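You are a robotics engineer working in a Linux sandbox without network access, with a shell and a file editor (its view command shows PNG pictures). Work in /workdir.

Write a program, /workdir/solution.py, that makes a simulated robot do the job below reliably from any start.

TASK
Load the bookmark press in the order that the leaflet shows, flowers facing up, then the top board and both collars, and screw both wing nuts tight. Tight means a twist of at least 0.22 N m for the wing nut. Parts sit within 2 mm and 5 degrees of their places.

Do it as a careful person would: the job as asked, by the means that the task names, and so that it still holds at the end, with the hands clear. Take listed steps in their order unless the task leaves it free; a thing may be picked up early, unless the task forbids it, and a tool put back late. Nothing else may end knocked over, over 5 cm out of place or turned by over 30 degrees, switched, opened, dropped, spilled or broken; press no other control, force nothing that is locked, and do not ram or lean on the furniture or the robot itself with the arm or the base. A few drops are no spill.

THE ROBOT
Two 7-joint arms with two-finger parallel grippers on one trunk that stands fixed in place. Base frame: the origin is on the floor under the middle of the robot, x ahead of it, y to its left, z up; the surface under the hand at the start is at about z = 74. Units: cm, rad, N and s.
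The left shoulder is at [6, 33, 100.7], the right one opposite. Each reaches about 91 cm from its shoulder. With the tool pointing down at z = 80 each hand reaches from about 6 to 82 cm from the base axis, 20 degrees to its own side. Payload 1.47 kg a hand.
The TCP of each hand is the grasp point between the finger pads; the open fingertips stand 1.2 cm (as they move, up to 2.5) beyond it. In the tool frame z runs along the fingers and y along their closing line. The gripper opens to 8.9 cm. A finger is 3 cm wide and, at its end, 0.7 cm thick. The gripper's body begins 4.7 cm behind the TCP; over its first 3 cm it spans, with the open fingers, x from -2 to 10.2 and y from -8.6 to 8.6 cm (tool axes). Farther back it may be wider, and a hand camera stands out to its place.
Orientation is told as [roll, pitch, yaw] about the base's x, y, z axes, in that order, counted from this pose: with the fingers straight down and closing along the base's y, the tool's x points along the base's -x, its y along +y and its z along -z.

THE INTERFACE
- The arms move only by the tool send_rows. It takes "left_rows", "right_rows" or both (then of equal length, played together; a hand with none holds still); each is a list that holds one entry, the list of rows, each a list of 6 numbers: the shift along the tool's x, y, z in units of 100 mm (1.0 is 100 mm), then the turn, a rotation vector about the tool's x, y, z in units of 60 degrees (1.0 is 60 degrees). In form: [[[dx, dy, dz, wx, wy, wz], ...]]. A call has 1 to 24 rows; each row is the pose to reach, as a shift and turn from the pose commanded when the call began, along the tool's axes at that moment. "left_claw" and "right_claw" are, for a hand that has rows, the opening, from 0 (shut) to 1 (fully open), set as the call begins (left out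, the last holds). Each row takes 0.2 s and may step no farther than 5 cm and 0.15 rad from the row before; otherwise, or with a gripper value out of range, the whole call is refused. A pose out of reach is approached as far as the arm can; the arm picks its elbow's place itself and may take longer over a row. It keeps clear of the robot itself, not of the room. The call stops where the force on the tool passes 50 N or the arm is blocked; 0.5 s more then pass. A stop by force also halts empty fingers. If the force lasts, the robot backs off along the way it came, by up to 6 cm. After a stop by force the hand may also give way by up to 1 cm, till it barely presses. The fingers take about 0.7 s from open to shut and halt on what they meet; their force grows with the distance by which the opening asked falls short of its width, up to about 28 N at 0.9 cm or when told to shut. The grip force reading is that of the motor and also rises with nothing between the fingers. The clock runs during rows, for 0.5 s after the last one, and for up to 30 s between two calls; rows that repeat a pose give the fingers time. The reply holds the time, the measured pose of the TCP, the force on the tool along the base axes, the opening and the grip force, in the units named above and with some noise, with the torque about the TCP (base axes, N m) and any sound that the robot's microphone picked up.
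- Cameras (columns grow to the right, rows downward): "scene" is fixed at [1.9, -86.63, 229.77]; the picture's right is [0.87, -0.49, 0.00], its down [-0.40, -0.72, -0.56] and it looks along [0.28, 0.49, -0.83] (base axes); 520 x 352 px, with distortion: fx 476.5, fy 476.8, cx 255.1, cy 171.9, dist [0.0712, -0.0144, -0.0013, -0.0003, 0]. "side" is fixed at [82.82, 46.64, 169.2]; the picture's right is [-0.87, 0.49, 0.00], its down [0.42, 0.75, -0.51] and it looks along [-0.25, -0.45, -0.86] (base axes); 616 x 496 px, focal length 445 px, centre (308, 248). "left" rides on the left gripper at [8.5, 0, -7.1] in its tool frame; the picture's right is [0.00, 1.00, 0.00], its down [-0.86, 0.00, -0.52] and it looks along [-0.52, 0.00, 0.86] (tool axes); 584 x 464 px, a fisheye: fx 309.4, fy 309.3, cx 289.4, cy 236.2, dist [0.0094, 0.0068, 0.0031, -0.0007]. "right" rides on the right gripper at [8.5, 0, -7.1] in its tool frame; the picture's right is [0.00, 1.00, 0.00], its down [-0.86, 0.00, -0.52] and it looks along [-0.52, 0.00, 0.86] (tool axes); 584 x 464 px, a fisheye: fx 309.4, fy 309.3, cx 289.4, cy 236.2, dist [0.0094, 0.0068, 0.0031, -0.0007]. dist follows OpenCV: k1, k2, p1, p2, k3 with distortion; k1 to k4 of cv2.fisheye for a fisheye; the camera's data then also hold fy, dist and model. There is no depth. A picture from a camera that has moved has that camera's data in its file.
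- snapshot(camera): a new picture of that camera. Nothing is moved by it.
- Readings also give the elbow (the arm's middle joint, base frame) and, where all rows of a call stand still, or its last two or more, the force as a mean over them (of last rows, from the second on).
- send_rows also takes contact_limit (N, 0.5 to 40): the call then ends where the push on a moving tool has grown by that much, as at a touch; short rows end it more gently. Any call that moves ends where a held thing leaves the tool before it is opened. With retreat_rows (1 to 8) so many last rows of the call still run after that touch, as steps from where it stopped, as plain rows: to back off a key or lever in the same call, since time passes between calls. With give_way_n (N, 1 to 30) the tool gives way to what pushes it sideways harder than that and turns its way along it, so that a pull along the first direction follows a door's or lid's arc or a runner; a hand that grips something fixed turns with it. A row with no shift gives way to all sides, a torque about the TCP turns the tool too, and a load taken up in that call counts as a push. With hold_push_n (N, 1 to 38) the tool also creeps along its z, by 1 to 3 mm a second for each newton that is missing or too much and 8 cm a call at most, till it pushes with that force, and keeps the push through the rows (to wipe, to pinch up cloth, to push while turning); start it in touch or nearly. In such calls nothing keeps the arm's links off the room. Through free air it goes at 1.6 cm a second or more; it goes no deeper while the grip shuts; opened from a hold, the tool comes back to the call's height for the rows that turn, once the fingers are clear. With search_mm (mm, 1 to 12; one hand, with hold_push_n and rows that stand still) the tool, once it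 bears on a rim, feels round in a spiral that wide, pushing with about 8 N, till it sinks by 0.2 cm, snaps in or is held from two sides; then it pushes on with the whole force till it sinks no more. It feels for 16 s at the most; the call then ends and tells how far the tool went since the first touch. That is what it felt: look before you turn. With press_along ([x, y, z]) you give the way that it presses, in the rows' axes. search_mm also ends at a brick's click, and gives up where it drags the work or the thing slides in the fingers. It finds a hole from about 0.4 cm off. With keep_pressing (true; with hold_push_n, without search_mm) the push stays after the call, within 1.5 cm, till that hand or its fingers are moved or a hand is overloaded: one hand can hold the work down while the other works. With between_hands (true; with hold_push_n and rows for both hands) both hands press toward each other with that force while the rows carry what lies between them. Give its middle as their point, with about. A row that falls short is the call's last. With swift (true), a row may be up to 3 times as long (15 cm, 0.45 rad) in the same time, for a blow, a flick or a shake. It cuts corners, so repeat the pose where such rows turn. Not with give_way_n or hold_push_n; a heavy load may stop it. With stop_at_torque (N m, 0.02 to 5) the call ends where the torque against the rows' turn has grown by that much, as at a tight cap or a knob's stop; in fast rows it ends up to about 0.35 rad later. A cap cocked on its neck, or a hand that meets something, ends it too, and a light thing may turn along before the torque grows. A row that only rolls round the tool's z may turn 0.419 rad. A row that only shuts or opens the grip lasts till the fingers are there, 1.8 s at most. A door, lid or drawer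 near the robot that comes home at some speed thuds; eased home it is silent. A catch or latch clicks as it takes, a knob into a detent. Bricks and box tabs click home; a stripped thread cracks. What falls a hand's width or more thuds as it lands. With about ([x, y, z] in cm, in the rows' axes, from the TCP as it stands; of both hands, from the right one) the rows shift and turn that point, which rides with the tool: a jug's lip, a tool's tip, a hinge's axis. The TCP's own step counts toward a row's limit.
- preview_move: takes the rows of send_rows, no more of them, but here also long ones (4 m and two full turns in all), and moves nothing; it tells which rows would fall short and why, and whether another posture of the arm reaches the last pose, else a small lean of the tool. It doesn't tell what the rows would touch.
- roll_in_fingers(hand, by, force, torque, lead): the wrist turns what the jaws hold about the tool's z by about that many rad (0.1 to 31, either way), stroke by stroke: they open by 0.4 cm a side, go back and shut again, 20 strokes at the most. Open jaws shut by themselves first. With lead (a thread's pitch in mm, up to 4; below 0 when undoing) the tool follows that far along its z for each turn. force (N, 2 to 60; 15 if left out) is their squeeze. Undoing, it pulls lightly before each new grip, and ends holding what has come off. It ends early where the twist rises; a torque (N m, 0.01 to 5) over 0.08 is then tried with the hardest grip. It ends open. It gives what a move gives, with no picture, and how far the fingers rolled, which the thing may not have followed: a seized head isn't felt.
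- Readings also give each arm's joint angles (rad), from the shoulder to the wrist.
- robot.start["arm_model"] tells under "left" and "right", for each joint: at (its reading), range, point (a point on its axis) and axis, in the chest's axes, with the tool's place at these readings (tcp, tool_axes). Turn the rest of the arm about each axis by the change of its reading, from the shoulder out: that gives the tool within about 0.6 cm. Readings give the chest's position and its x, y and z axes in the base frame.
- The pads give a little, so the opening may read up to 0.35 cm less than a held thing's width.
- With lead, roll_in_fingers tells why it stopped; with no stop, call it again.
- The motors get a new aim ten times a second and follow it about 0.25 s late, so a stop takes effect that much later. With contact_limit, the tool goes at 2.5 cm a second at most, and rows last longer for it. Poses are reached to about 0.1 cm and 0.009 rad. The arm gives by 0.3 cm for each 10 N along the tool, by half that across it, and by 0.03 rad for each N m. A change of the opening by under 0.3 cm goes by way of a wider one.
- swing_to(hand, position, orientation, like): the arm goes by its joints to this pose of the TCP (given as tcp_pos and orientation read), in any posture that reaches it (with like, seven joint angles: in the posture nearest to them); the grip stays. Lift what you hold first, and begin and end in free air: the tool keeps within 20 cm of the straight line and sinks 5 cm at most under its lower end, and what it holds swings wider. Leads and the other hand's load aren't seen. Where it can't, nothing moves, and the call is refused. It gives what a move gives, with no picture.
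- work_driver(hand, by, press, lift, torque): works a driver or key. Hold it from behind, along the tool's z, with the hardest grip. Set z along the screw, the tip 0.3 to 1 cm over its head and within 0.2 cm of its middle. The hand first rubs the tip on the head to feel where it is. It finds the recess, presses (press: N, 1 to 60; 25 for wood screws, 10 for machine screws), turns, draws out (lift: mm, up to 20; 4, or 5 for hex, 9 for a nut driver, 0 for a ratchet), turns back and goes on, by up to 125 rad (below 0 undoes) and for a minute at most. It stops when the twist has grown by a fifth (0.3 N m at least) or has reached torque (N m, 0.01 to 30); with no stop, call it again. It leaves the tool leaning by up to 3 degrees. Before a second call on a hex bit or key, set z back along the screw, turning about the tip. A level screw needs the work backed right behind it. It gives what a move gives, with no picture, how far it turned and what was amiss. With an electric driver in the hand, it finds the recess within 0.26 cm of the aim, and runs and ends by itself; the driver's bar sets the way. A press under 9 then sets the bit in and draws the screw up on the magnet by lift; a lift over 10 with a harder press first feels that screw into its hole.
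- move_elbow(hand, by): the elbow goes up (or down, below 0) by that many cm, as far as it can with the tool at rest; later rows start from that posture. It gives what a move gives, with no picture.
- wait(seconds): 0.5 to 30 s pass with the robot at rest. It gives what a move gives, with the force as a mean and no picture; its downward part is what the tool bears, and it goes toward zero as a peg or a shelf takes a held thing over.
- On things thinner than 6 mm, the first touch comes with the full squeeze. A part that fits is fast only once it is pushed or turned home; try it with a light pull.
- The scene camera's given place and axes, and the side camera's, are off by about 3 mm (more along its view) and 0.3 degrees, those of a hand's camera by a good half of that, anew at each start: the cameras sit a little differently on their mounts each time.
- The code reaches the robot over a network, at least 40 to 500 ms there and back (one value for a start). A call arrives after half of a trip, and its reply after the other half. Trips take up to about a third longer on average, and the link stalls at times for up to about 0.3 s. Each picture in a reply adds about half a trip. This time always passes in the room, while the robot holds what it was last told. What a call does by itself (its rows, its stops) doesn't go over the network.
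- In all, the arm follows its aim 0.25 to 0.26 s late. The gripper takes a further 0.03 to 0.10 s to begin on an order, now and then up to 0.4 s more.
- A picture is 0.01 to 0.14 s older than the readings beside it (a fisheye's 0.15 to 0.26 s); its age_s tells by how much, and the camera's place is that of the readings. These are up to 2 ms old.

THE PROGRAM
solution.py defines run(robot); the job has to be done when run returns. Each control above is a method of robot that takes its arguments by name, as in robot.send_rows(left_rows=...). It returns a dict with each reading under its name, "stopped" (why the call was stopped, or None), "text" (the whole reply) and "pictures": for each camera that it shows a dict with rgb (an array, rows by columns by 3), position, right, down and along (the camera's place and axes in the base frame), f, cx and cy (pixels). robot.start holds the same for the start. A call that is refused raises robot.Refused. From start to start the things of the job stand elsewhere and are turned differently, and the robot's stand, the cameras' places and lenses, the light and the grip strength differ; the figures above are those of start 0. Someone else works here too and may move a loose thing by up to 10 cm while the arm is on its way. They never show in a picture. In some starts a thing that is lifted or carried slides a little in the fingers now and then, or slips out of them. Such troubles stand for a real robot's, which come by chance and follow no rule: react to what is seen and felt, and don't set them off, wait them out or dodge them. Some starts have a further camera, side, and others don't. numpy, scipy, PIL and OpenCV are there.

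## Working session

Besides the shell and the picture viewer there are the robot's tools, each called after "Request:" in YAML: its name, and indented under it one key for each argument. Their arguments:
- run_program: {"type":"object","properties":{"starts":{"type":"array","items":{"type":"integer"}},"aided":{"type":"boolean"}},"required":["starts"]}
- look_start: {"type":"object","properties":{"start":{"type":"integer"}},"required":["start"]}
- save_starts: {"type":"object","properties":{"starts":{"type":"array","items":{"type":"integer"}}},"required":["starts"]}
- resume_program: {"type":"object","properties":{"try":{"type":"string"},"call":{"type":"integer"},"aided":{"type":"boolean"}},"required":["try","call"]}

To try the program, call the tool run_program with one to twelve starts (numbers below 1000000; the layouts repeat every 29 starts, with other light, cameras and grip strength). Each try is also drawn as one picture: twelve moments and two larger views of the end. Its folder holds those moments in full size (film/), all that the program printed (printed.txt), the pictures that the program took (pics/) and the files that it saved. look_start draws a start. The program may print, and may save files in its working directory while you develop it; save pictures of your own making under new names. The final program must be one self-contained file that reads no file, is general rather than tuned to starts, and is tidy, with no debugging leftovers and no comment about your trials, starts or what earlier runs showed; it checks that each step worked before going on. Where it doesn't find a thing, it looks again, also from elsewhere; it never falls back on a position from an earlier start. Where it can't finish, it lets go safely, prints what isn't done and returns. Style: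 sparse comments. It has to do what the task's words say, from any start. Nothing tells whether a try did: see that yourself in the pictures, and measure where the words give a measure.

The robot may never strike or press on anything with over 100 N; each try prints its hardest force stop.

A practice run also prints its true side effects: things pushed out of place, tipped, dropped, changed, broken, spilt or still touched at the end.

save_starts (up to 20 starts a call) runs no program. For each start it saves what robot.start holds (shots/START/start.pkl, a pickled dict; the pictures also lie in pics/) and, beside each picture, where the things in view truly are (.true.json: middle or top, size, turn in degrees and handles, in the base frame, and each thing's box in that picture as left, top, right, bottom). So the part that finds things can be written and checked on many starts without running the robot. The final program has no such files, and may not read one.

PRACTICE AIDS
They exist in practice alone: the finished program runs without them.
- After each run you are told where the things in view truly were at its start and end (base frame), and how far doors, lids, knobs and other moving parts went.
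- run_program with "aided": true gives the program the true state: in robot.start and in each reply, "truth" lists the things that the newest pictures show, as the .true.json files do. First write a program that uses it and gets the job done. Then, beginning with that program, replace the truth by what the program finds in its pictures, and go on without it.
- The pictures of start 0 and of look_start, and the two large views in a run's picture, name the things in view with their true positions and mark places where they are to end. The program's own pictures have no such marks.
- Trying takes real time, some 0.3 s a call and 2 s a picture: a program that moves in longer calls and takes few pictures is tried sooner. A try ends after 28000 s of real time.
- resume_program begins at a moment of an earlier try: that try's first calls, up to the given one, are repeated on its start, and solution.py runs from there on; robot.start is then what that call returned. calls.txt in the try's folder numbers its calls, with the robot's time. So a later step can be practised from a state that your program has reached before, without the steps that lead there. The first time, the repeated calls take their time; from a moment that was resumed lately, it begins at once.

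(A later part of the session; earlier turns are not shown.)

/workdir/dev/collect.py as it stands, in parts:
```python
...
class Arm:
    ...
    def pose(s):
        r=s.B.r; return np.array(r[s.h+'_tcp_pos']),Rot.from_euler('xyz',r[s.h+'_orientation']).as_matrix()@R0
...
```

View /workdir/view/a.png

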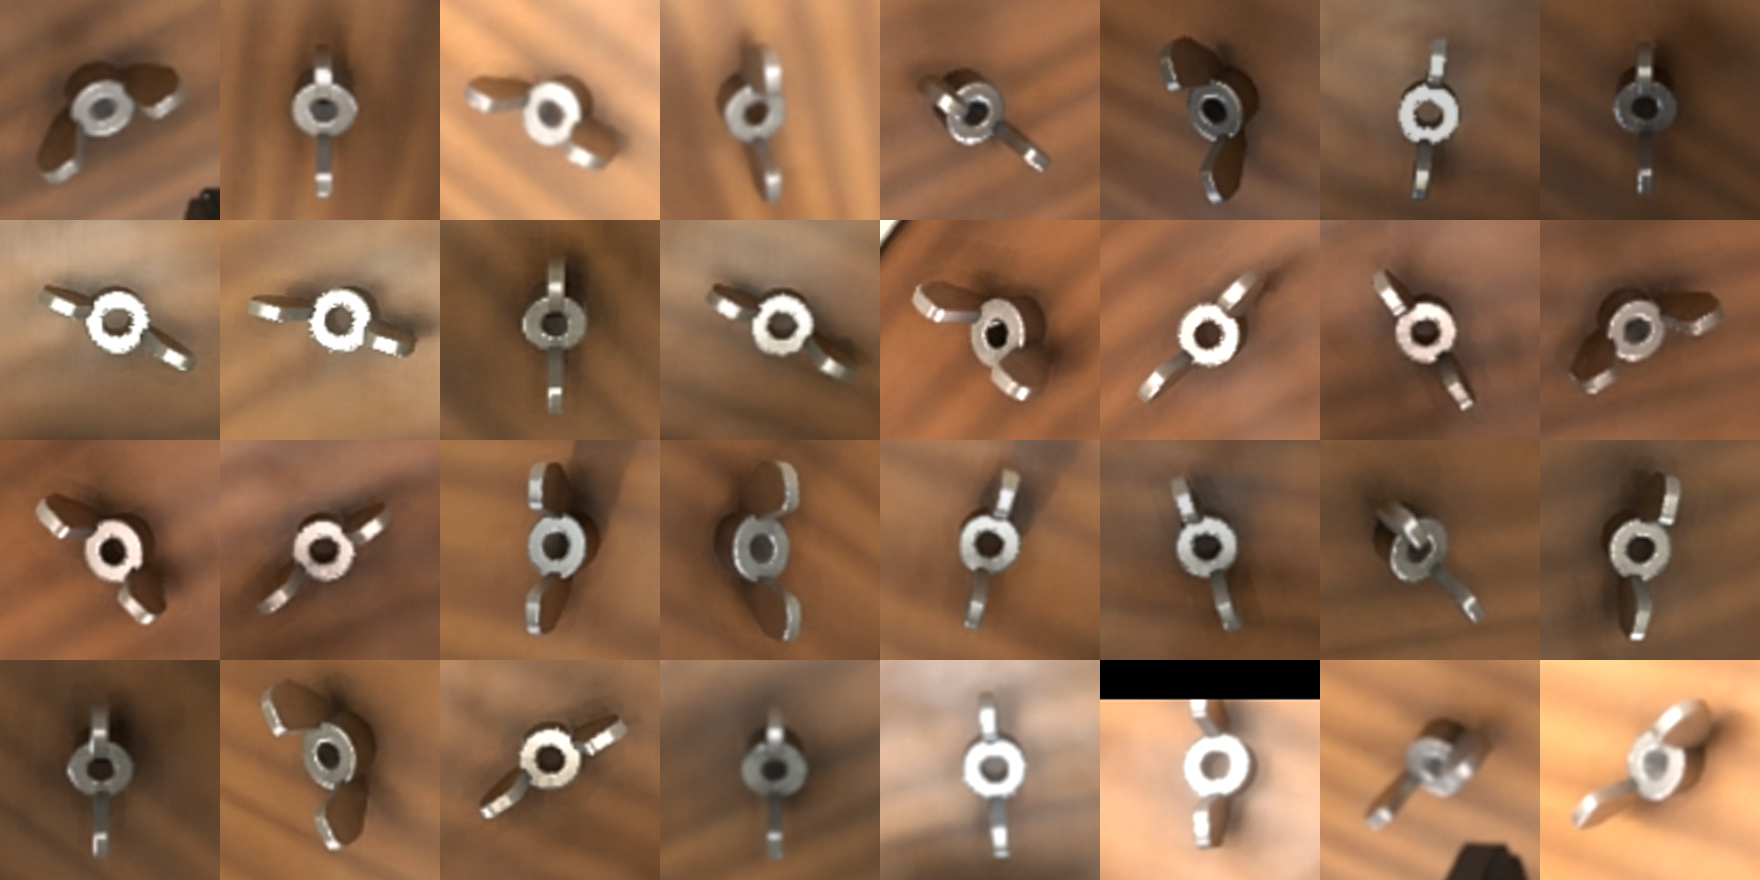

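View /workdir/view/b.png

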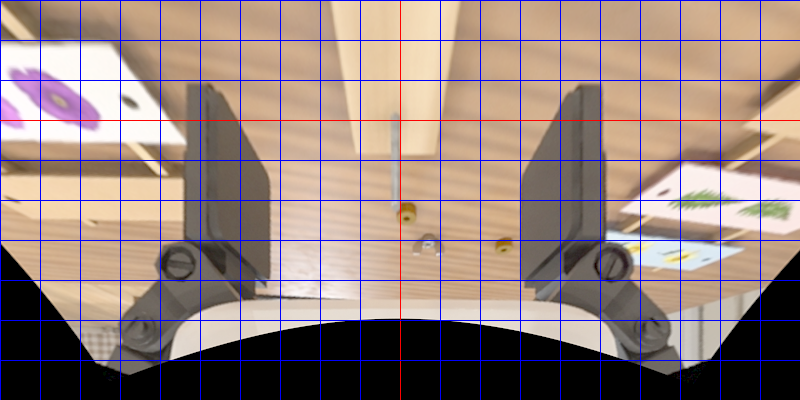

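```bash
mkdir -p /workdir/src && cd /workdir && cat > src/a_head.py <<'E'
"""Loads the bookmark press and screws its wing nuts tight. Units: cm, rad, N."""
import itertools

import cv2
import numpy as np
from scipy.spatial.transform import Rotation

TABLE = 74.0
ORDER = ("felt", "pink", "card", "white", "card", "blue", "felt", "board")
SIZE = {
    "base": (23.0, 5.8, 1.6), "board": (20.6, 5.2, 1.2), "felt": (20.6, 5.2, 0.5),
    "card": (20.6, 5.2, 0.4), "pink": (20.6, 5.2, 0.3), "white": (20.6, 5.2, 0.3),
    "blue": (20.6, 5.2, 0.3), "collar": (2.0, 2.0, 1.0), "nut": (3.8, 1.5, 2.1),
}
STUD_X, STUD_R, STUD_TOP, HOLE_R = 8.8, 0.3, 7.3, 0.425
HUB_R, HUB_TOP = 0.69, 1.1
RAIL_TOP = 1.2
FULL_OPENING = 8.86
UP = np.array([0.0, 0.0, 1.0])


class Trouble(Exception):
    """A step that could not be done."""


def vec(*values):
    return np.array(values, float)


def norm(v):
    return np.linalg.norm(v, axis=-1)


def rot(*v):
    return Rotation.from_rotvec(v).as_matrix()


def rotvec(R):
    return Rotation.from_matrix(R).as_rotvec()


def wrap(angle, period=2 * np.pi):
    return (angle + period / 2) % period - period / 2


def heading(angle):
    return vec(np.cos(angle), np.sin(angle), 0)


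def grid(*axes):
    return np.array(list(itertools.product(*axes)), float)


class Pose:
    def __init__(self, p, R=np.eye(3)):
        self.p, self.R = np.array(p, float), R

    def __mul__(self, other):
        return Pose(self.at(other.p), self.R @ other.R)

    def at(self, points):
        return np.asarray(points) @ self.R.T + self.p

    def local(self, points):
        return (np.asarray(points) - self.p) @ self.R

    def inv(self):
        return Pose(-self.p @ self.R, self.R.T)

    def moved(self, shift):
        return Pose(self.p + shift, self.R)

    def raised_to(self, z):
        return Pose([self.p[0], self.p[1], z], self.R)

    @property
    def yaw(self):
        return np.arctan2(self.R[1, 0], self.R[0, 0])

    @property
    def tilt(self):
        return np.arccos(min(1.0, abs(self.R[2, 2])))


def level(x, y, z, yaw=0.0):
    return Pose([x, y, z], rot(0, 0, yaw))


def pointing_down(p, head, lean=0.0, roll=0.0):
    """Tool pose with its camera toward `head` and its fingers leaning that way."""
    return Pose(p, rot(0, 0, head) @ rot(0, -lean, 0) @ rot(np.pi + roll, 0, 0))


def fingertip(opening):
    return np.interp(opening, [0, 1.1, 2.2, 3.63, 5.32, 6.65, 8.88], [2.46, 2.53, 2.52, 2.43, 2.22, 1.94, 1.22])


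class Thing:
    """A part, posed by the middle of its underside."""

    def __init__(self, kind, pose):
        self.kind, self.pose = kind, pose

    @property
    def size(self):
        return SIZE[self.kind]

    @property
    def small(self):
        return self.kind in ("collar", "nut")

    def body(self, step=0.6, grow=0.0):
        length, width, height = self.size
        axes = [np.linspace(-d / 2 - grow, d / 2 + grow, int(d / step) + 2) for d in (length, width)]
        return grid(*axes, [0, height])


E
cat > src/b_see.py <<'E'
# ---------------------------------------------------------------- seeing


class View:
    """A hand camera's picture. `fix` is that camera's mounting error, shared by its views."""

    def __init__(self, picture, fix, tool, opening):
        self.rgb, self.fix, self.tool = picture["rgb"], fix, tool
        self.log = np.log(self.rgb.astype(np.float32) + 25)
        u, _, v = np.linalg.svd(np.array([picture[k] for k in ("right", "down", "along")], float).T)
        self.given = Pose(picture["position"], u @ v)
        self.focal = vec(picture["f"], picture.get("fy", picture["f"]))
        self.centre = vec(picture["cx"], picture["cy"])
        self.lens = np.r_[np.array(picture["dist"])[3::-1], 1]
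        rows, cols = np.indices(self.rgb.shape[:2])
        self.free = (np.hypot(cols - self.centre[0], rows - self.centre[1]) < 325).astype(np.uint8)
        self.free = cv2.copyMakeBorder(self.free[3:-3, 3:-3], 3, 3, 3, 3, cv2.BORDER_CONSTANT, value=0)
        inner, tip = opening / 2, fingertip(opening)
        self.hide(tool.at(grid([-2, 0, 2], np.linspace(-8.6, 8.6, 9), [-4.3, -6])))
        for side in (-1, 1):
            self.hide(tool.at(grid([-1.65, 1.65], [side * (inner - 0.1), side * (inner + 1.1)], [tip, tip - 4.5])))
            knuckle = grid([-1.7, 1.7], [side * inner, side * (inner + 2.0)], [tip - 3.9])
            self.hide(tool.at(np.r_[knuckle, grid([-1.7, 1.7], [side * 2.0, side * 8.0], [-4.7])]))

    @property
    def camera(self):
        return self.given * Pose(self.fix[:3], rot(*self.fix[3:]))

    def pixel(self, points):
        q = self.camera.local(points)
        r = np.hypot(q[..., 0], q[..., 1]) + 1e-9
        angle = np.minimum(np.arctan2(r, q[..., 2]), 1.5)
        return q[..., :2] * (angle * np.polyval(self.lens, angle ** 2) / r)[..., None] * self.focal + self.centre

    def hide(self, points):
        cv2.fillConvexPoly(self.free, cv2.convexHull(self.pixel(points).round().astype(np.int32)), 0)

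    def read(self, image, pixels):
        pixels = pixels.astype(np.float32)
        return cv2.remap(image, pixels[..., 0], pixels[..., 1], cv2.INTER_LINEAR)

    def sees(self, points):
        return self.read(self.free, self.pixel(points)[None])[0] > 0

    def colours(self, points):
        return self.read(self.rgb, self.pixel(points)[None])[0][self.sees(points)].astype(float)


def line(a, b, count):
    a, b = np.array(a, float), np.array(b, float)
    return a + (b - a) * ((np.arange(count) + 0.5) / count)[:, None], np.tile((b - a) / norm(b - a), (count, 1))


def arc(x, z, radius, count, middle=0.0, span=2 * np.pi):
    a = middle + span * ((np.arange(count) + 0.5) / count - 0.5)
    return np.c_[x + radius * np.cos(a), radius * np.sin(a), 0 * a + z], np.c_[-np.sin(a), np.cos(a), 0 * a]


def flanks(x, low, high, radius, eye, count):
    side = radius * heading(np.arctan2(eye[1], eye[0] - x) + np.pi / 2)
    return [line(vec(x, 0, low) + s * side, vec(x, 0, high) + s * side, count) for s in (-1, 1)]


def outline(kind, eye, load=0.0):
    """A part's edges as seen from `eye`, in its own axes: features of (points, tangents).

    `load` is the height of the stack on the base."""
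    length, width, height = SIZE[kind]
    if kind == "collar":
        return [arc(0, height, 1.0, 32), arc(0, height, 0.35, 14)]
    if kind == "nut":
        hub = [arc(0, HUB_TOP, HUB_R, 10, s * np.pi / 2, 2.2) for s in (-1, 1)]
        wings = [[line([s * 0.7, y, 1.3], [s * 1.2, y, 2.0], 3) for y in (-0.16, 0.16)]
                 + [line([s * 1.2, y, 2.05], [s * 1.8, y, 2.0], 4) for y in (-0.16, 0.16)] for s in (-1, 1)]
        return [join(hub), arc(0, HUB_TOP, 0.3, 12)] + [join(w) for w in wings]
    x, y = length / 2, width / 2
    features = []
    for s in (-1, 1):
        for a, b, count, facing in (([-x + 0.3, s * y], [x - 0.3, s * y], 32, s * eye[1] - y),
                                    ([s * x, -y + 0.3], [s * x, y - 0.3], 14, s * eye[0] - x)):
            z = height / 2 if facing > 0 and height < 1 else height
            features.append(line(a + [z], b + [z], count))
        if kind != "base":
            features.append(arc(s * STUD_X, height, HOLE_R, 12))
        elif abs(eye[0] - s * STUD_X) + abs(eye[1]) < 0.45 * (eye[2] - STUD_TOP):
            features.append(arc(s * STUD_X, STUD_TOP, STUD_R - 0.03, 14))
        else:
            features.append(join(flanks(s * STUD_X, height + load + 0.3, STUD_TOP - 0.1, STUD_R, eye, 10)))
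    return features


def join(features):
    return tuple(np.concatenate(part) for part in zip(*features))


def match_edges(view, thing, reach, load=0.0):
    """Searches `reach` pixels across each edge. Gives points, pixel errors, their gradients and features."""
    eye = thing.pose.local(view.camera.p)
    features = outline(thing.kind, eye, load)
    label = np.concatenate([np.full(len(f[0]), i) for i, f in enumerate(features)])
    local, tangents = join(features)
    points = thing.pose.at(local)
    pixels = view.pixel(points)
    slope = np.stack([view.pixel(points + 0.01 * axis) - pixels for axis in np.eye(3)], -1) / 0.01
    along = np.einsum("nij,nj->ni", slope, tangents @ thing.pose.R.T)
    along /= norm(along)[:, None] + 1e-9
    across = along[:, ::-1] * [1, -1]
    steps = np.arange(-reach - 1, reach + 1.01, 0.5)
    probes = pixels[:, None] + across[:, None] * steps[:, None]
    profile = sum(view.read(view.log, probes + k * along[:, None]) for k in (-0.8, 0, 0.8)) / 3
    strength = contrast(profile[:, 2:] - profile[:, :-2])
    a, b, c = strength[:, :-2], strength[:, 1:-1], strength[:, 2:]
    peaks = np.minimum(b, 0.25) * (b >= a) * (b > c) * np.exp(-0.8 * (steps[2:-2] / reach) ** 2)
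    pick = np.arange(len(points)), peaks.argmax(1)
    error = steps[2:-2][pick[1]] + 0.25 * (a - c)[pick] / np.minimum((a - 2 * b + c)[pick], -1e-6)
    error[peaks[pick] < 0.03] = 99
    seen = view.read(view.free, probes[:, [0, len(steps) // 2, -1]]).all(1)
    if load:
        sight = local[:, None] + (eye - local)[:, None] * np.linspace(0, 0.5, 40)[:, None]
        seen &= ~((abs(sight[..., :2]) < [10.5, 2.75]).all(-1) & (sight[..., 2] < thing.size[2] + load)).any(1)
    return points[seen], error[seen], np.einsum("ni,nij->nj", across, slope)[seen], label[seen]


def contrast(change):
    """Size of a change of log colour; hue counts for more than brightness, which the wood grain varies."""
    return norm(change - 0.55 * change.mean(-1, keepdims=True)) * 1.4


def support(view, thing, load=0.0):
    """For each feature in sight, the share of it that the picture bears out."""
    _, error, _, label = match_edges(view, thing, 3, load)
    return {i: np.mean(abs(error[label == i]) < 1.1) for i in set(label) if (label == i).sum() > 4}


def pose_rows(points, gradient, pose):
    return np.c_[gradient @ pose.R, np.cross(points - pose.p, gradient) @ pose.R]


def weights(error, reach):
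    return (abs(error) < 50) / (1 + (error / (0.25 * reach)) ** 2) / 0.6 ** 2


FLAT = vec(9, 9, 0.01, 0.001, 0.001, 1)
LOOSE = vec(9, 9, 1, 0.3, 0.1, 1)


def refine(view, thing, slack=FLAT, reaches=(7, 7, 5, 4, 3, 2, 2), load=0.0):
    """Fits the part's pose to the picture; `slack` is how far it may be off along and about its own axes."""
    thing, total = Thing(thing.kind, thing.pose), np.zeros(6)
    for reach in reaches:
        points, error, gradient, _ = match_edges(view, thing, reach, load)
        rows, w = pose_rows(points, gradient, thing.pose), weights(error, reach)
        stiffness = np.diag(1 / slack ** 2)
        step = np.linalg.solve(rows.T * w @ rows + stiffness + np.eye(6), rows.T * w @ error - stiffness @ total)
        thing.pose, total = thing.pose * Pose(step[:3], rot(*step[3:])), total + step
    return thing


def calibrate(views, things):
    """Adjusts both cameras' mounting errors together with the poses of level parts."""
    fixes = list({id(v.fix): v.fix for v in views}.values())
    slot = {id(f): 6 * i for i, f in enumerate(fixes + things)}
    slack = np.r_[np.tile([0.3] * 3 + [0.004] * 3, len(fixes)), np.tile(FLAT / 3, len(things))]
    for reach in (6, 5, 4, 3, 2, 2):
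        lhs, rhs = np.diag(1 / slack ** 2), np.zeros(len(slack))
        rhs[:6 * len(fixes)] = -np.concatenate(fixes) / slack[:6 * len(fixes)] ** 2
        for view, thing in itertools.product(views, things):
            points, error, gradient, _ = match_edges(view, thing, reach)
            rows = np.c_[-pose_rows(points, gradient, view.camera), pose_rows(points, gradient, thing.pose)]
            index = np.r_[slot[id(view.fix)] + np.arange(6), slot[id(thing)] + np.arange(6)]
            w = weights(error, reach)
            lhs[np.ix_(index, index)] += rows.T * w @ rows
            rhs[index] += rows.T * w @ error
        steps = np.linalg.solve(lhs, rhs).reshape(-1, 6)
        for fix, step in zip(fixes, steps):
            fix += step
        for thing, step in zip(things, steps[len(fixes):]):
            thing.pose = thing.pose * Pose(step[:3], rot(*step[3:]))


class Plan:
    """A picture redrawn from above at height z, as a field of edge directions."""

    def __init__(self, view, z, cell, soft):
        self.z, self.cell = z, cell
        eye = view.camera.p
        span = min(48.0, 2.0 * (eye[2] - z))
        low, high = np.maximum(eye[:2] - span, [15, -75]), np.minimum(eye[:2] + span, [108, 75])
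        x, y = np.meshgrid(*(np.arange(a, b, cell) for a, b in zip(low, high)))
        self.points = np.stack([x, y, 0 * x + z], -1)
        pixels = view.pixel(self.points)
        seen = view.read(view.free, pixels) * (norm(self.points[..., :2] - eye[:2]) < span)
        self.seen = cv2.erode(seen, np.ones((3, 3))) > 0
        image = cv2.GaussianBlur(view.read(cv2.GaussianBlur(view.log, (0, 0), 0.6), pixels), (0, 0), 0.7)
        image = 1.4 * (image - 0.55 * image.mean(-1, keepdims=True))
        slope = (cv2.Sobel(image, -1, 0, 1) - 1j * cv2.Sobel(image, -1, 1, 0)) / 8
        field = (slope ** 2).sum(-1) / ((abs(slope) ** 2).sum(-1) + soft ** 2) * self.seen
        self.field = [cv2.GaussianBlur(part.astype(np.float32), (0, 0), 0.7) for part in (field.real, field.imag)]

    def response(self, points, tangents):
        index = np.rint(points[:, 1::-1] / self.cell).astype(int)
        half = abs(index).max()
        kernel = np.zeros((2 * half + 1,) * 2, complex)
        np.add.at(kernel, tuple((index + half).T), (tangents[:, 0] + 1j * tangents[:, 1]) ** 2 / len(points))
        return sum(cv2.filter2D(f, -1, k.astype(np.float32), borderType=cv2.BORDER_CONSTANT)
                   for f, k in zip(self.field, (kernel.real, kernel.imag)))

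    def candidates(self, features, yaws, floor, apart):
        points, tangents = join(features)
        maps = np.array([self.response(points @ rot(0, 0, a).T, tangents @ rot(0, 0, a).T) for a in yaws])
        best = maps.max(0)
        peaks = (best > floor) & (best == cv2.dilate(best, np.ones((int(apart / self.cell) | 1,) * 2)))
        found = [(best[i, j], self.points[i, j], yaws[maps[:, i, j].argmax()]) for i, j in np.argwhere(peaks)]
        return sorted(found, key=lambda f: -f[0])[:14]


E
cat > dev/data.py <<'E'
import sys,pickle,numpy as np,cv2,glob,importlib.util,types
sys.path.insert(0,'/workdir/dev')
S=types.ModuleType('S'); exec(compile(''.join(open(f).read() for f in sorted(glob.glob('/workdir/src/*.py'))),'src','exec'),S.__dict__)
globals().update({k:v for k,v in S.__dict__.items() if not k.startswith('__')})
np.set_printoptions(precision=2,suppress=True,linewidth=170)
NAMES={'press base':'base','felt pad':'felt','pink blotter':'pink','white blotter':'white','blue blotter':'blue','corrugated card':'card','top board':'board','brass collar':'collar','wing nut':'nut'}
def tool(r,h): return Pose(r[h+'_tcp_pos'],Rotation.from_euler('xyz',r[h+'_orientation']).as_matrix()@np.diag([-1.,1,-1]))
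def things(tr):
    out=[]
    for t in tr:
        if t['name'] in NAMES:
            k=NAMES[t['name']]; z=t['foot_top_z'][0]
            if k=='board': z=t['centre'][2]-.6
            th=Thing(k,level(*t['centre'][:2],z,np.radians(t['yaw']))); th.t=t; out.append(th)
    return out
def load(s,run='006'):
    D=pickle.load(open(glob.glob(f'/workdir/runs/{run}_start{s}/D.pkl')[0],'rb')); fix={'left':np.zeros(6),'right':np.zeros(6)}; V=[]
    for d in D:
        v=View(d['pic'],fix[d['h']],tool(d['r'],d['h']),d['r'][d['h']+'_opening']); v.tag=d['tag']; v.h=d['h']; v.truth=things(d['truth']); V.append(v)
    return V,fix
def draw(v,ths,k=2,load=0):
    im=cv2.resize(v.rgb[...,::-1].copy(),None,fx=k,fy=k,interpolation=cv2.INTER_CUBIC)
    cs,_=cv2.findContours(cv2.resize(v.free,None,fx=k,fy=k,interpolation=cv2.INTER_NEAREST),cv2.RETR_LIST,cv2.CHAIN_APPROX_SIMPLE); cv2.drawContours(im,cs,-1,(255,128,0),1)
    for t in ths:
        P,e,_,_=match_edges(v,t,3,load if t.kind=='base' else 0)
        for u,x in zip(v.pixel(P),e): cv2.circle(im,tuple(int(a) for a in ((u+.5)*k-.5)*8),8,(0,255,0) if abs(x)<1.1 else (0,0,255),-1,cv2.LINE_AA,3)
    return im
E
cat > /tmp/t.py <<'E'
import sys; sys.path.insert(0,'/workdir/dev')
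from data import *
import time
for s in range(30,42):
    V,fix=load(s); T=[t for t in V[-1].truth if not t.small and t.kind!='board']
    P0=[t.pose for t in T]; t0=time.time()
    calibrate([v for v in V if v.tag=='survey'],T); f1={h:f.copy() for h,f in fix.items()}
    e=np.array([t.pose.p-p.p for t,p in zip(T,P0)])
    calibrate(V,T)
    print(s,'%.1fs'%(time.time()-t0),*[(fix[h]*[1,1,1,57,57,57],(fix[h]-f1[h])[:3]) for h in fix],abs(e).max(0))
    if s==30:
        cv2.imwrite('view/a.png',np.hstack([draw(V[2],T+[refine(V[2],t) for t in V[2].truth if t.small],1.6),draw(V[4],T+[refine(V[4],t) for t in V[4].truth if t.small],1.6)]))
E
python /tmp/t.py
```

```text
30 1.9s (array([ 0.15, -0.08,  0.14, -0.17, -0.01, -0.08]), array([0.19, 0.14, 0.07])) (array([ 0.19, -0.09, -0.28, -0.13,  0.03, -0.  ]), array([0.24, 0.2 , 0.07])) [0.39 0.27 0.03]
31 1.8s (array([ 0.19, -0.02, -0.12, -0.07,  0.12, -0.09]), array([-0.  , -0.01,  0.01])) (array([ 0.08,  0.08, -0.25,  0.14,  0.04, -0.17]), array([-0.02,  0.03, -0.  ])) [0.1  0.09 0.03]
32 1.7s (array([-0.07,  0.18,  0.11, -0.05,  0.02, -0.05]), array([-0.11, -0.01,  0.03])) (array([-0.08,  0.11,  0.06,  0.02, -0.07,  0.03]), array([-0.08, -0.01,  0.01])) [0.06 0.23 0.02]
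33 1.7s (array([ 0.12,  0.04, -0.35,  0.04,  0.12, -0.17]), array([ 0.02, -0.02,  0.02])) (array([-0.25, -0.1 , -0.04,  0.05,  0.04,  0.07]), array([-0.01,  0.04,  0.03])) [0.16 0.12 0.02]
34 1.7s (array([ 0.09, -0.08,  0.09, -0.02,  0.14,  0.03]), array([-0.07, -0.14, -0.06])) (array([-0.01,  0.03, -0.21, -0.07,  0.06, -0.02]), array([-0.04, -0.16, -0.06])) [0.23 0.1  0.02]
35 1.7s (array([ 0.32, -0.13,  0.07, -0.03,  0.16, -0.05]), array([ 0.19, -0.11, -0.04])) (array([ 0.12,  0.15,  0.02, -0.05,  0.19, -0.18]), array([ 0.21, -0.08, -0.03])) [0.13 0.19 0.02]
36 1.6s (array([-0.19, -0.08,  0.05, -0.07,  0.05,  0.04]), array([-0.28, -0.16, -0.05])) (array([-0.24,  0.08, -0.44,  0.04,  0.11, -0.08]), array([-0.27, -0.09, -0.02])) [0.14 0.19 0.04]
37 1.7s (array([0.04, 0.13, 0.36, 0.06, 0.05, 0.04]), array([ 0.  , -0.01,  0.  ])) (array([-0.1 ,  0.03,  0.19, -0.04, -0.16,  0.03]), array([ 0.06, -0.08, -0.02])) [0.05 0.13 0.02]
38 1.7s (array([-0.02, -0.04, -0.42,  0.01, -0.03,  0.01]), array([0.07, 0.09, 0.06])) (array([ 0.04, -0.05,  0.08,  0.02, -0.14, -0.23]), array([0.1 , 0.05, 0.04])) [0.3  0.18 0.03]
39 1.7s (array([-0.05, -0.03,  0.08, -0.23,  0.04, -0.02]), array([0.02, 0.04, 0.03])) (array([ 0.1 ,  0.33,  0.29, -0.14,  0.17,  0.1 ]), array([-0.01,  0.07,  0.05])) [0.22 0.07 0.01]
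40 1.7s (array([-0.07, -0.12, -0.05,  0.02,  0.11,  0.08]), array([ 0.04, -0.31, -0.09])) (array([-0.04, -0.07,  0.03, -0.11, -0.01, -0.05]), array([ 0.06, -0.29, -0.07])) [0.46 0.18 0.02]
41 1.6s (array([ 0.13,  0.1 , -0.19, -0.04,  0.14,  0.18]), array([0.1 , 0.08, 0.04])) (array([ 0.02,  0.02, -0.22,  0.06, -0.01, -0.05]), array([0.1 , 0.02, 0.04])) [0.21 0.24 0.03]
```

View /workdir/view/a.png

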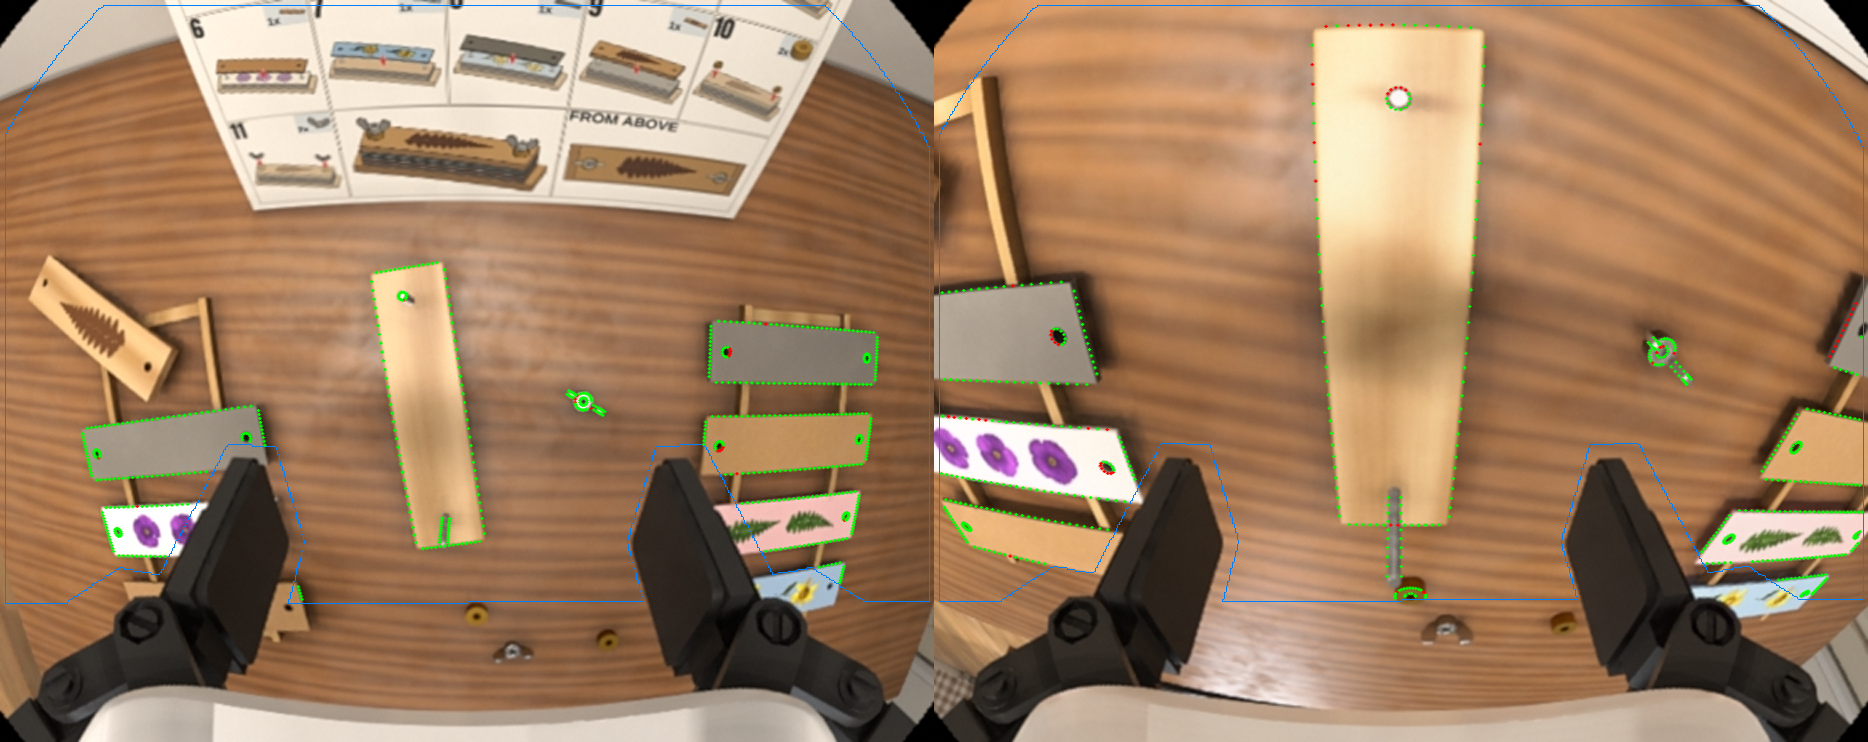

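```bash
cd /workdir && python - <<'E'
s=open('src/b_see.py').read()
s=s.replace("self.hide(tool.at(grid([-2, 0, 2], np.linspace(-8.6, 8.6, 9), [-4.3, -6])))","self.hide(tool.at(grid([-2, 2], [-4, 0, 4], [-4.4, -6])))")
s=s.replace("grid([-1.7, 1.7], [side * 2.0, side * 8.0], [-4.7])","grid([-1.7, 1.7], [side * 2.5, side * 7.5], [-5.0, -6.0])")
open('src/b_see.py','w').write(s)
E
cat > /tmp/t.py <<'E'
import sys; sys.path.insert(0,'/workdir/dev')
from data import *
import time
for s in range(30,42):
    V,fix=load(s); T=[t for t in V[-1].truth if not t.small and t.kind!='board']
    P0=[t.pose for t in T]; t0=time.time()
    calibrate(V,T); f1={h:f.copy() for h,f in fix.items()}
    calibrate(V,T);calibrate(V,T)
    e=np.array([t.pose.p-p.p for t,p in zip(T,P0)])
    print(s,*[((fix[h]-f1[h])[:3]) for h in fix],e.mean(0),e.std(0))
    b=[t for t in T if t.kind=='base'][0]
    for v in V:
        if v.tag=='press base':
            r=refine(v,b); print('    ',b.pose.local(r.pose.p),'%.3f'%(r.pose.yaw-b.pose.yaw),{int(k):round(float(x),2) for k,x in support(v,r).items()})
            P,e,g,l=match_edges(v,r,3); print('    ',[np.median(e[l==i]).round(2).item() for i in set(l)])
E
python /tmp/t.py
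```

```text
30 [-0.01 -0.01  0.  ] [ 0.01 -0.02 -0.  ] [0.02 0.02 0.01] [0.03 0.03 0.05]
     [-0.06 -0.   -0.01] -0.000 {0: 0.97, 1: 0.86, 2: 1.0, 3: 0.97, 4: 0.71, 5: 0.71}
     [0.41, 0.09, 0.03, -0.4, 0.19, 0.64]
31 [ 0.02 -0.02  0.01] [-0.01 -0.    0.  ] [-0.04  0.05 -0.  ] [0.04 0.03 0.04]
     [ 0.05  0.01 -0.01] -0.000 {0: 1.0, 1: 0.86, 2: 1.0, 3: 0.97, 4: 0.93, 5: 1.0}
     [0.14, -0.25, 0.27, -0.09, 0.49, 0.07]
32 [-0.01  0.   -0.  ] [ 0.01  0.   -0.01] [-0.05 -0.08  0.01] [0.03 0.04 0.04]
     [ 0.    0.01 -0.01] -0.000 {0: 1.0, 1: 0.79, 2: 0.79, 3: 1.0, 4: 1.0, 5: 0.7}
     [0.46, -0.42, -0.33, -0.37, 0.2, 0.03]
33 [ 0.    0.02 -0.02] [-0.03 -0.03  0.  ] [-0.02  0.02  0.01] [0.04 0.04 0.04]
     [-0.01  0.02 -0.01] 0.000 {0: 1.0, 1: 0.79, 2: 0.79, 3: 1.0, 4: 0.86, 5: 1.0}
     [0.37, -0.33, 0.4, -0.2, 0.23, 0.01]
34 [0.   0.01 0.  ] [-0.01  0.01 -0.01] [0.09 0.07 0.01] [0.03 0.02 0.03]
     [ 0.02 -0.   -0.01] 0.001 {0: 1.0, 1: 1.0, 2: 0.93, 3: 0.94, 4: 0.86, 5: 1.0}
     [0.0, -0.21, 0.49, -0.05, 0.33, 0.24]
35 [ 0.02  0.   -0.01] [ 0.   -0.01 -0.01] [ 0.08 -0.07  0.01] [0.03 0.03 0.03]
     [-0.   -0.01 -0.01] -0.000 {0: 1.0, 1: 0.86, 2: 1.0, 3: 1.0, 4: 1.0, 5: 0.79}
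     [0.08, -0.17, -0.01, -0.16, 0.13, 0.34]
36 [-0.01  0.02  0.01] [-0.01  0.01 -0.  ] [0.07 0.12 0.01] [0.03 0.04 0.04]
     [ 0.09  0.02 -0.01] -0.000 {0: 0.94, 1: 0.93, 2: 0.71, 3: 1.0, 4: 0.86, 5: 0.95}
     [0.14, -0.6, 0.84, -0.06, 0.35, -0.07]
37 [ 0.01  0.01 -0.01] [-0.  0. -0.] [0.06 0.04 0.01] [0.04 0.05 0.05]
     [ 0.05  0.01 -0.01] 0.001 {0: 0.94, 1: 1.0, 2: 0.79, 3: 1.0, 4: 0.86, 5: 0.95}
     [0.01, -0.36, 0.19, -0.12, 0.49, 0.07]
38 [ 0.01  0.   -0.01] [-0.04 -0.02 -0.01] [0.03 0.03 0.02] [0.03 0.02 0.05]
     [ 0.05  0.01 -0.01] 0.000 {0: 1.0, 1: 1.0, 2: 0.64, 3: 0.97, 4: 0.86, 5: 0.8}
     [0.06, -0.05, 0.59, -0.18, 0.38, -0.13]
39 [0.   0.02 0.01] [0.02 0.05 0.  ] [0.02 0.03 0.01] [0.02 0.03 0.03]
     [ 0.04  0.   -0.01] -0.000 {0: 0.91, 1: 0.71, 2: 0.86, 3: 1.0, 4: 0.93, 5: 1.0}
     [0.45, -0.02, 0.27, -0.44, 0.49, 0.0]
40 [ 0.02 -0.   -0.01] [-0.01 -0.02  0.01] [-0.03  0.08  0.01] [0.03 0.04 0.05]
     [-0.04 -0.   -0.01] -0.001 {0: 1.0, 1: 0.86, 2: 0.85, 3: 1.0, 4: 0.93, 5: 0.79}
     [0.38, -0.16, 0.27, -0.15, 0.46, 0.74]
41 [ 0.02 -0.02  0.  ] [-0.02 -0.02  0.  ] [-0.04  0.04  0.01] [0.04 0.03 0.04]
     [-0.05  0.   -0.01] -0.000 {0: 1.0, 1: 0.86, 2: 1.0, 3: 1.0, 4: 0.86, 5: 0.79}
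     [0.21, -0.11, 0.03, -0.23, -0.03, 0.78]
```

```bash
cd /workdir && python - <<'E'
s=open('src/b_see.py').read()
s=s.replace("""    profile = sum(view.read(view.log, probes + k * along[:, None]) for k in (-0.8, 0, 0.8)) / 3
    strength = contrast(profile[:, 2:] - profile[:, :-2])
""","""    profile = sum(view.read(view.rgb, probes + k * along[:, None]) for k in (-0.8, 0, 0.8)) / 3
    strength = norm(tint((profile[:, 2:] - profile[:, :-2]) / (profile.mean(1, keepdims=True) + 25)))
""")
s=s.replace('''self.rgb, self.fix, self.tool = picture["rgb"], fix, tool
        self.log = np.log(self.rgb.astype(np.float32) + 25)''','''self.rgb, self.fix, self.tool = picture["rgb"].astype(np.float32), fix, tool''')
s=s.replace('''def contrast(change):
    """Size of a change of log colour; hue counts for more than brightness, which the wood grain varies."""
    return norm(change - 0.55 * change.mean(-1, keepdims=True)) * 1.4
''','''def tint(change):
    """Weighs a relative change of colour: hue counts for more than brightness, which the wood grain varies."""
    return 1.4 * (change - 0.55 * change.mean(-1, keepdims=True))
''')
s=s.replace('''        image = cv2.GaussianBlur(view.read(cv2.GaussianBlur(view.log, (0, 0), 0.6), pixels), (0, 0), 0.7)
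        image = 1.4 * (image - 0.55 * image.mean(-1, keepdims=True))
''','''        image = cv2.GaussianBlur(view.read(cv2.GaussianBlur(view.rgb, (0, 0), 0.6), pixels), (0, 0), 0.7)
        image = tint(np.log(image + 25))
''')
s=s.replace("[self.sees(points)].astype(float)","[self.sees(points)]")
open('src/b_see.py','w').write(s)
s=open('dev/data.py').read()
s=s.replace("v.rgb[...,::-1].copy()","v.rgb[...,::-1].astype(np.uint8)")
open('dev/data.py','w').write(s)
E
python /tmp/t.py
```

```text
30 [-0.01 -0.01  0.  ] [ 0. -0. -0.] [ 0.03 -0.    0.  ] [0.02 0.02 0.05]
     [-0.07 -0.01 -0.01] -0.001 {0: 0.94, 1: 0.86, 2: 1.0, 3: 0.97, 4: 0.71, 5: 0.64}
     [0.59, -0.1, 0.0, -0.45, 0.16, 0.58]
31 [ 0.01 -0.03  0.01] [-0.   -0.01  0.  ] [-0.04  0.04 -0.01] [0.04 0.03 0.04]
     [ 0.06  0.01 -0.01] -0.000 {0: 1.0, 1: 0.79, 2: 0.71, 3: 0.94, 4: 0.93, 5: 1.0}
     [0.38, -0.2, 0.66, -0.34, 0.51, 0.2]
32 [-0.01  0.01 -0.  ] [-0.    0.   -0.01] [-0.06 -0.09  0.01] [0.03 0.04 0.03]
     [ 0.01  0.01 -0.01] -0.001 {0: 1.0, 1: 0.79, 2: 0.64, 3: 1.0, 4: 0.93, 5: 0.7}
     [0.59, -0.25, -0.57, -0.46, 0.21, -0.0]
33 [ 0.01  0.02 -0.02] [-0.03 -0.02  0.  ] [-0.03  0.01  0.01] [0.04 0.03 0.03]
     [-0.    0.04 -0.01] -0.000 {0: 1.0, 1: 0.71, 2: 0.57, 3: 0.97, 4: 0.86, 5: 1.0}
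     [0.44, -0.08, 0.79, -0.59, 0.03, 0.01]
34 [-0.01  0.02  0.01] [-0.01  0.01 -0.  ] [0.09 0.08 0.  ] [0.03 0.02 0.04]
     [ 0.01  0.   -0.01] 0.000 {0: 1.0, 1: 1.0, 2: 0.79, 3: 0.84, 4: 0.86, 5: 0.95}
     [0.07, -0.2, 0.56, -0.42, 0.33, 0.19]
35 [-0. -0. -0.] [-0.    0.01 -0.01] [ 0.07 -0.09  0.  ] [0.03 0.05 0.03]
     [ 0.   -0.01 -0.01] 0.000 {0: 1.0, 1: 0.86, 2: 1.0, 3: 1.0, 4: 1.0, 5: 0.79}
     [0.29, -0.27, 0.07, -0.29, 0.15, 0.47]
36 [-0.02  0.    0.  ] [-0.01  0.01 -0.  ] [0.05 0.08 0.  ] [0.03 0.02 0.04]
     [ 0.11  0.01 -0.02] -0.000 {0: 0.88, 1: 0.86, 2: 0.5, 3: 0.88, 4: 0.86, 5: 1.0}
     [0.38, -0.83, 1.07, -0.38, 0.46, 0.02]
37 [-0.    0.01  0.  ] [-0.01 -0.01 -0.  ] [0.07 0.02 0.01] [0.04 0.03 0.05]
     [ 0.03  0.01 -0.01] 0.001 {0: 0.97, 1: 1.0, 2: 0.79, 3: 0.97, 4: 0.86, 5: 1.0}
     [0.26, -0.59, 0.21, -0.25, 0.27, 0.08]
38 [-0.   -0.   -0.01] [-0.04 -0.04 -0.01] [0.06 0.03 0.01] [0.03 0.03 0.05]
     [ 0.05  0.02 -0.01] 0.000 {0: 0.91, 1: 0.64, 2: 0.64, 3: 0.97, 4: 0.86, 5: 0.85}
     [0.31, -0.29, 0.66, -0.32, 0.39, -0.06]
39 [-0.01  0.    0.  ] [0.02 0.02 0.  ] [0.08 0.02 0.01] [0.02 0.04 0.03]
     [ 0.04 -0.   -0.01] -0.001 {0: 0.88, 1: 0.57, 2: 0.86, 3: 0.91, 4: 0.93, 5: 1.0}
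     [0.46, -0.53, 0.16, -0.68, 0.43, 0.01]
40 [ 0.   -0.   -0.01] [-0.   -0.01 -0.01] [-0.01  0.07  0.01] [0.03 0.03 0.04]
     [-0.04  0.   -0.01] -0.000 {0: 0.94, 1: 0.86, 2: 0.95, 3: 1.0, 4: 0.93, 5: 0.71}
     [0.57, -0.03, 0.07, -0.32, 0.6, 0.73]
41 [ 0.01 -0.01  0.01] [-0.01 -0.01  0.  ] [-0.06  0.04  0.  ] [0.04 0.03 0.04]
     [-0.05 -0.01 -0.01] -0.001 {0: 1.0, 1: 0.86, 2: 1.0, 3: 0.91, 4: 0.64, 5: 0.64}
     [0.46, -0.3, -0.01, -0.33, 0.2, 0.94]
```

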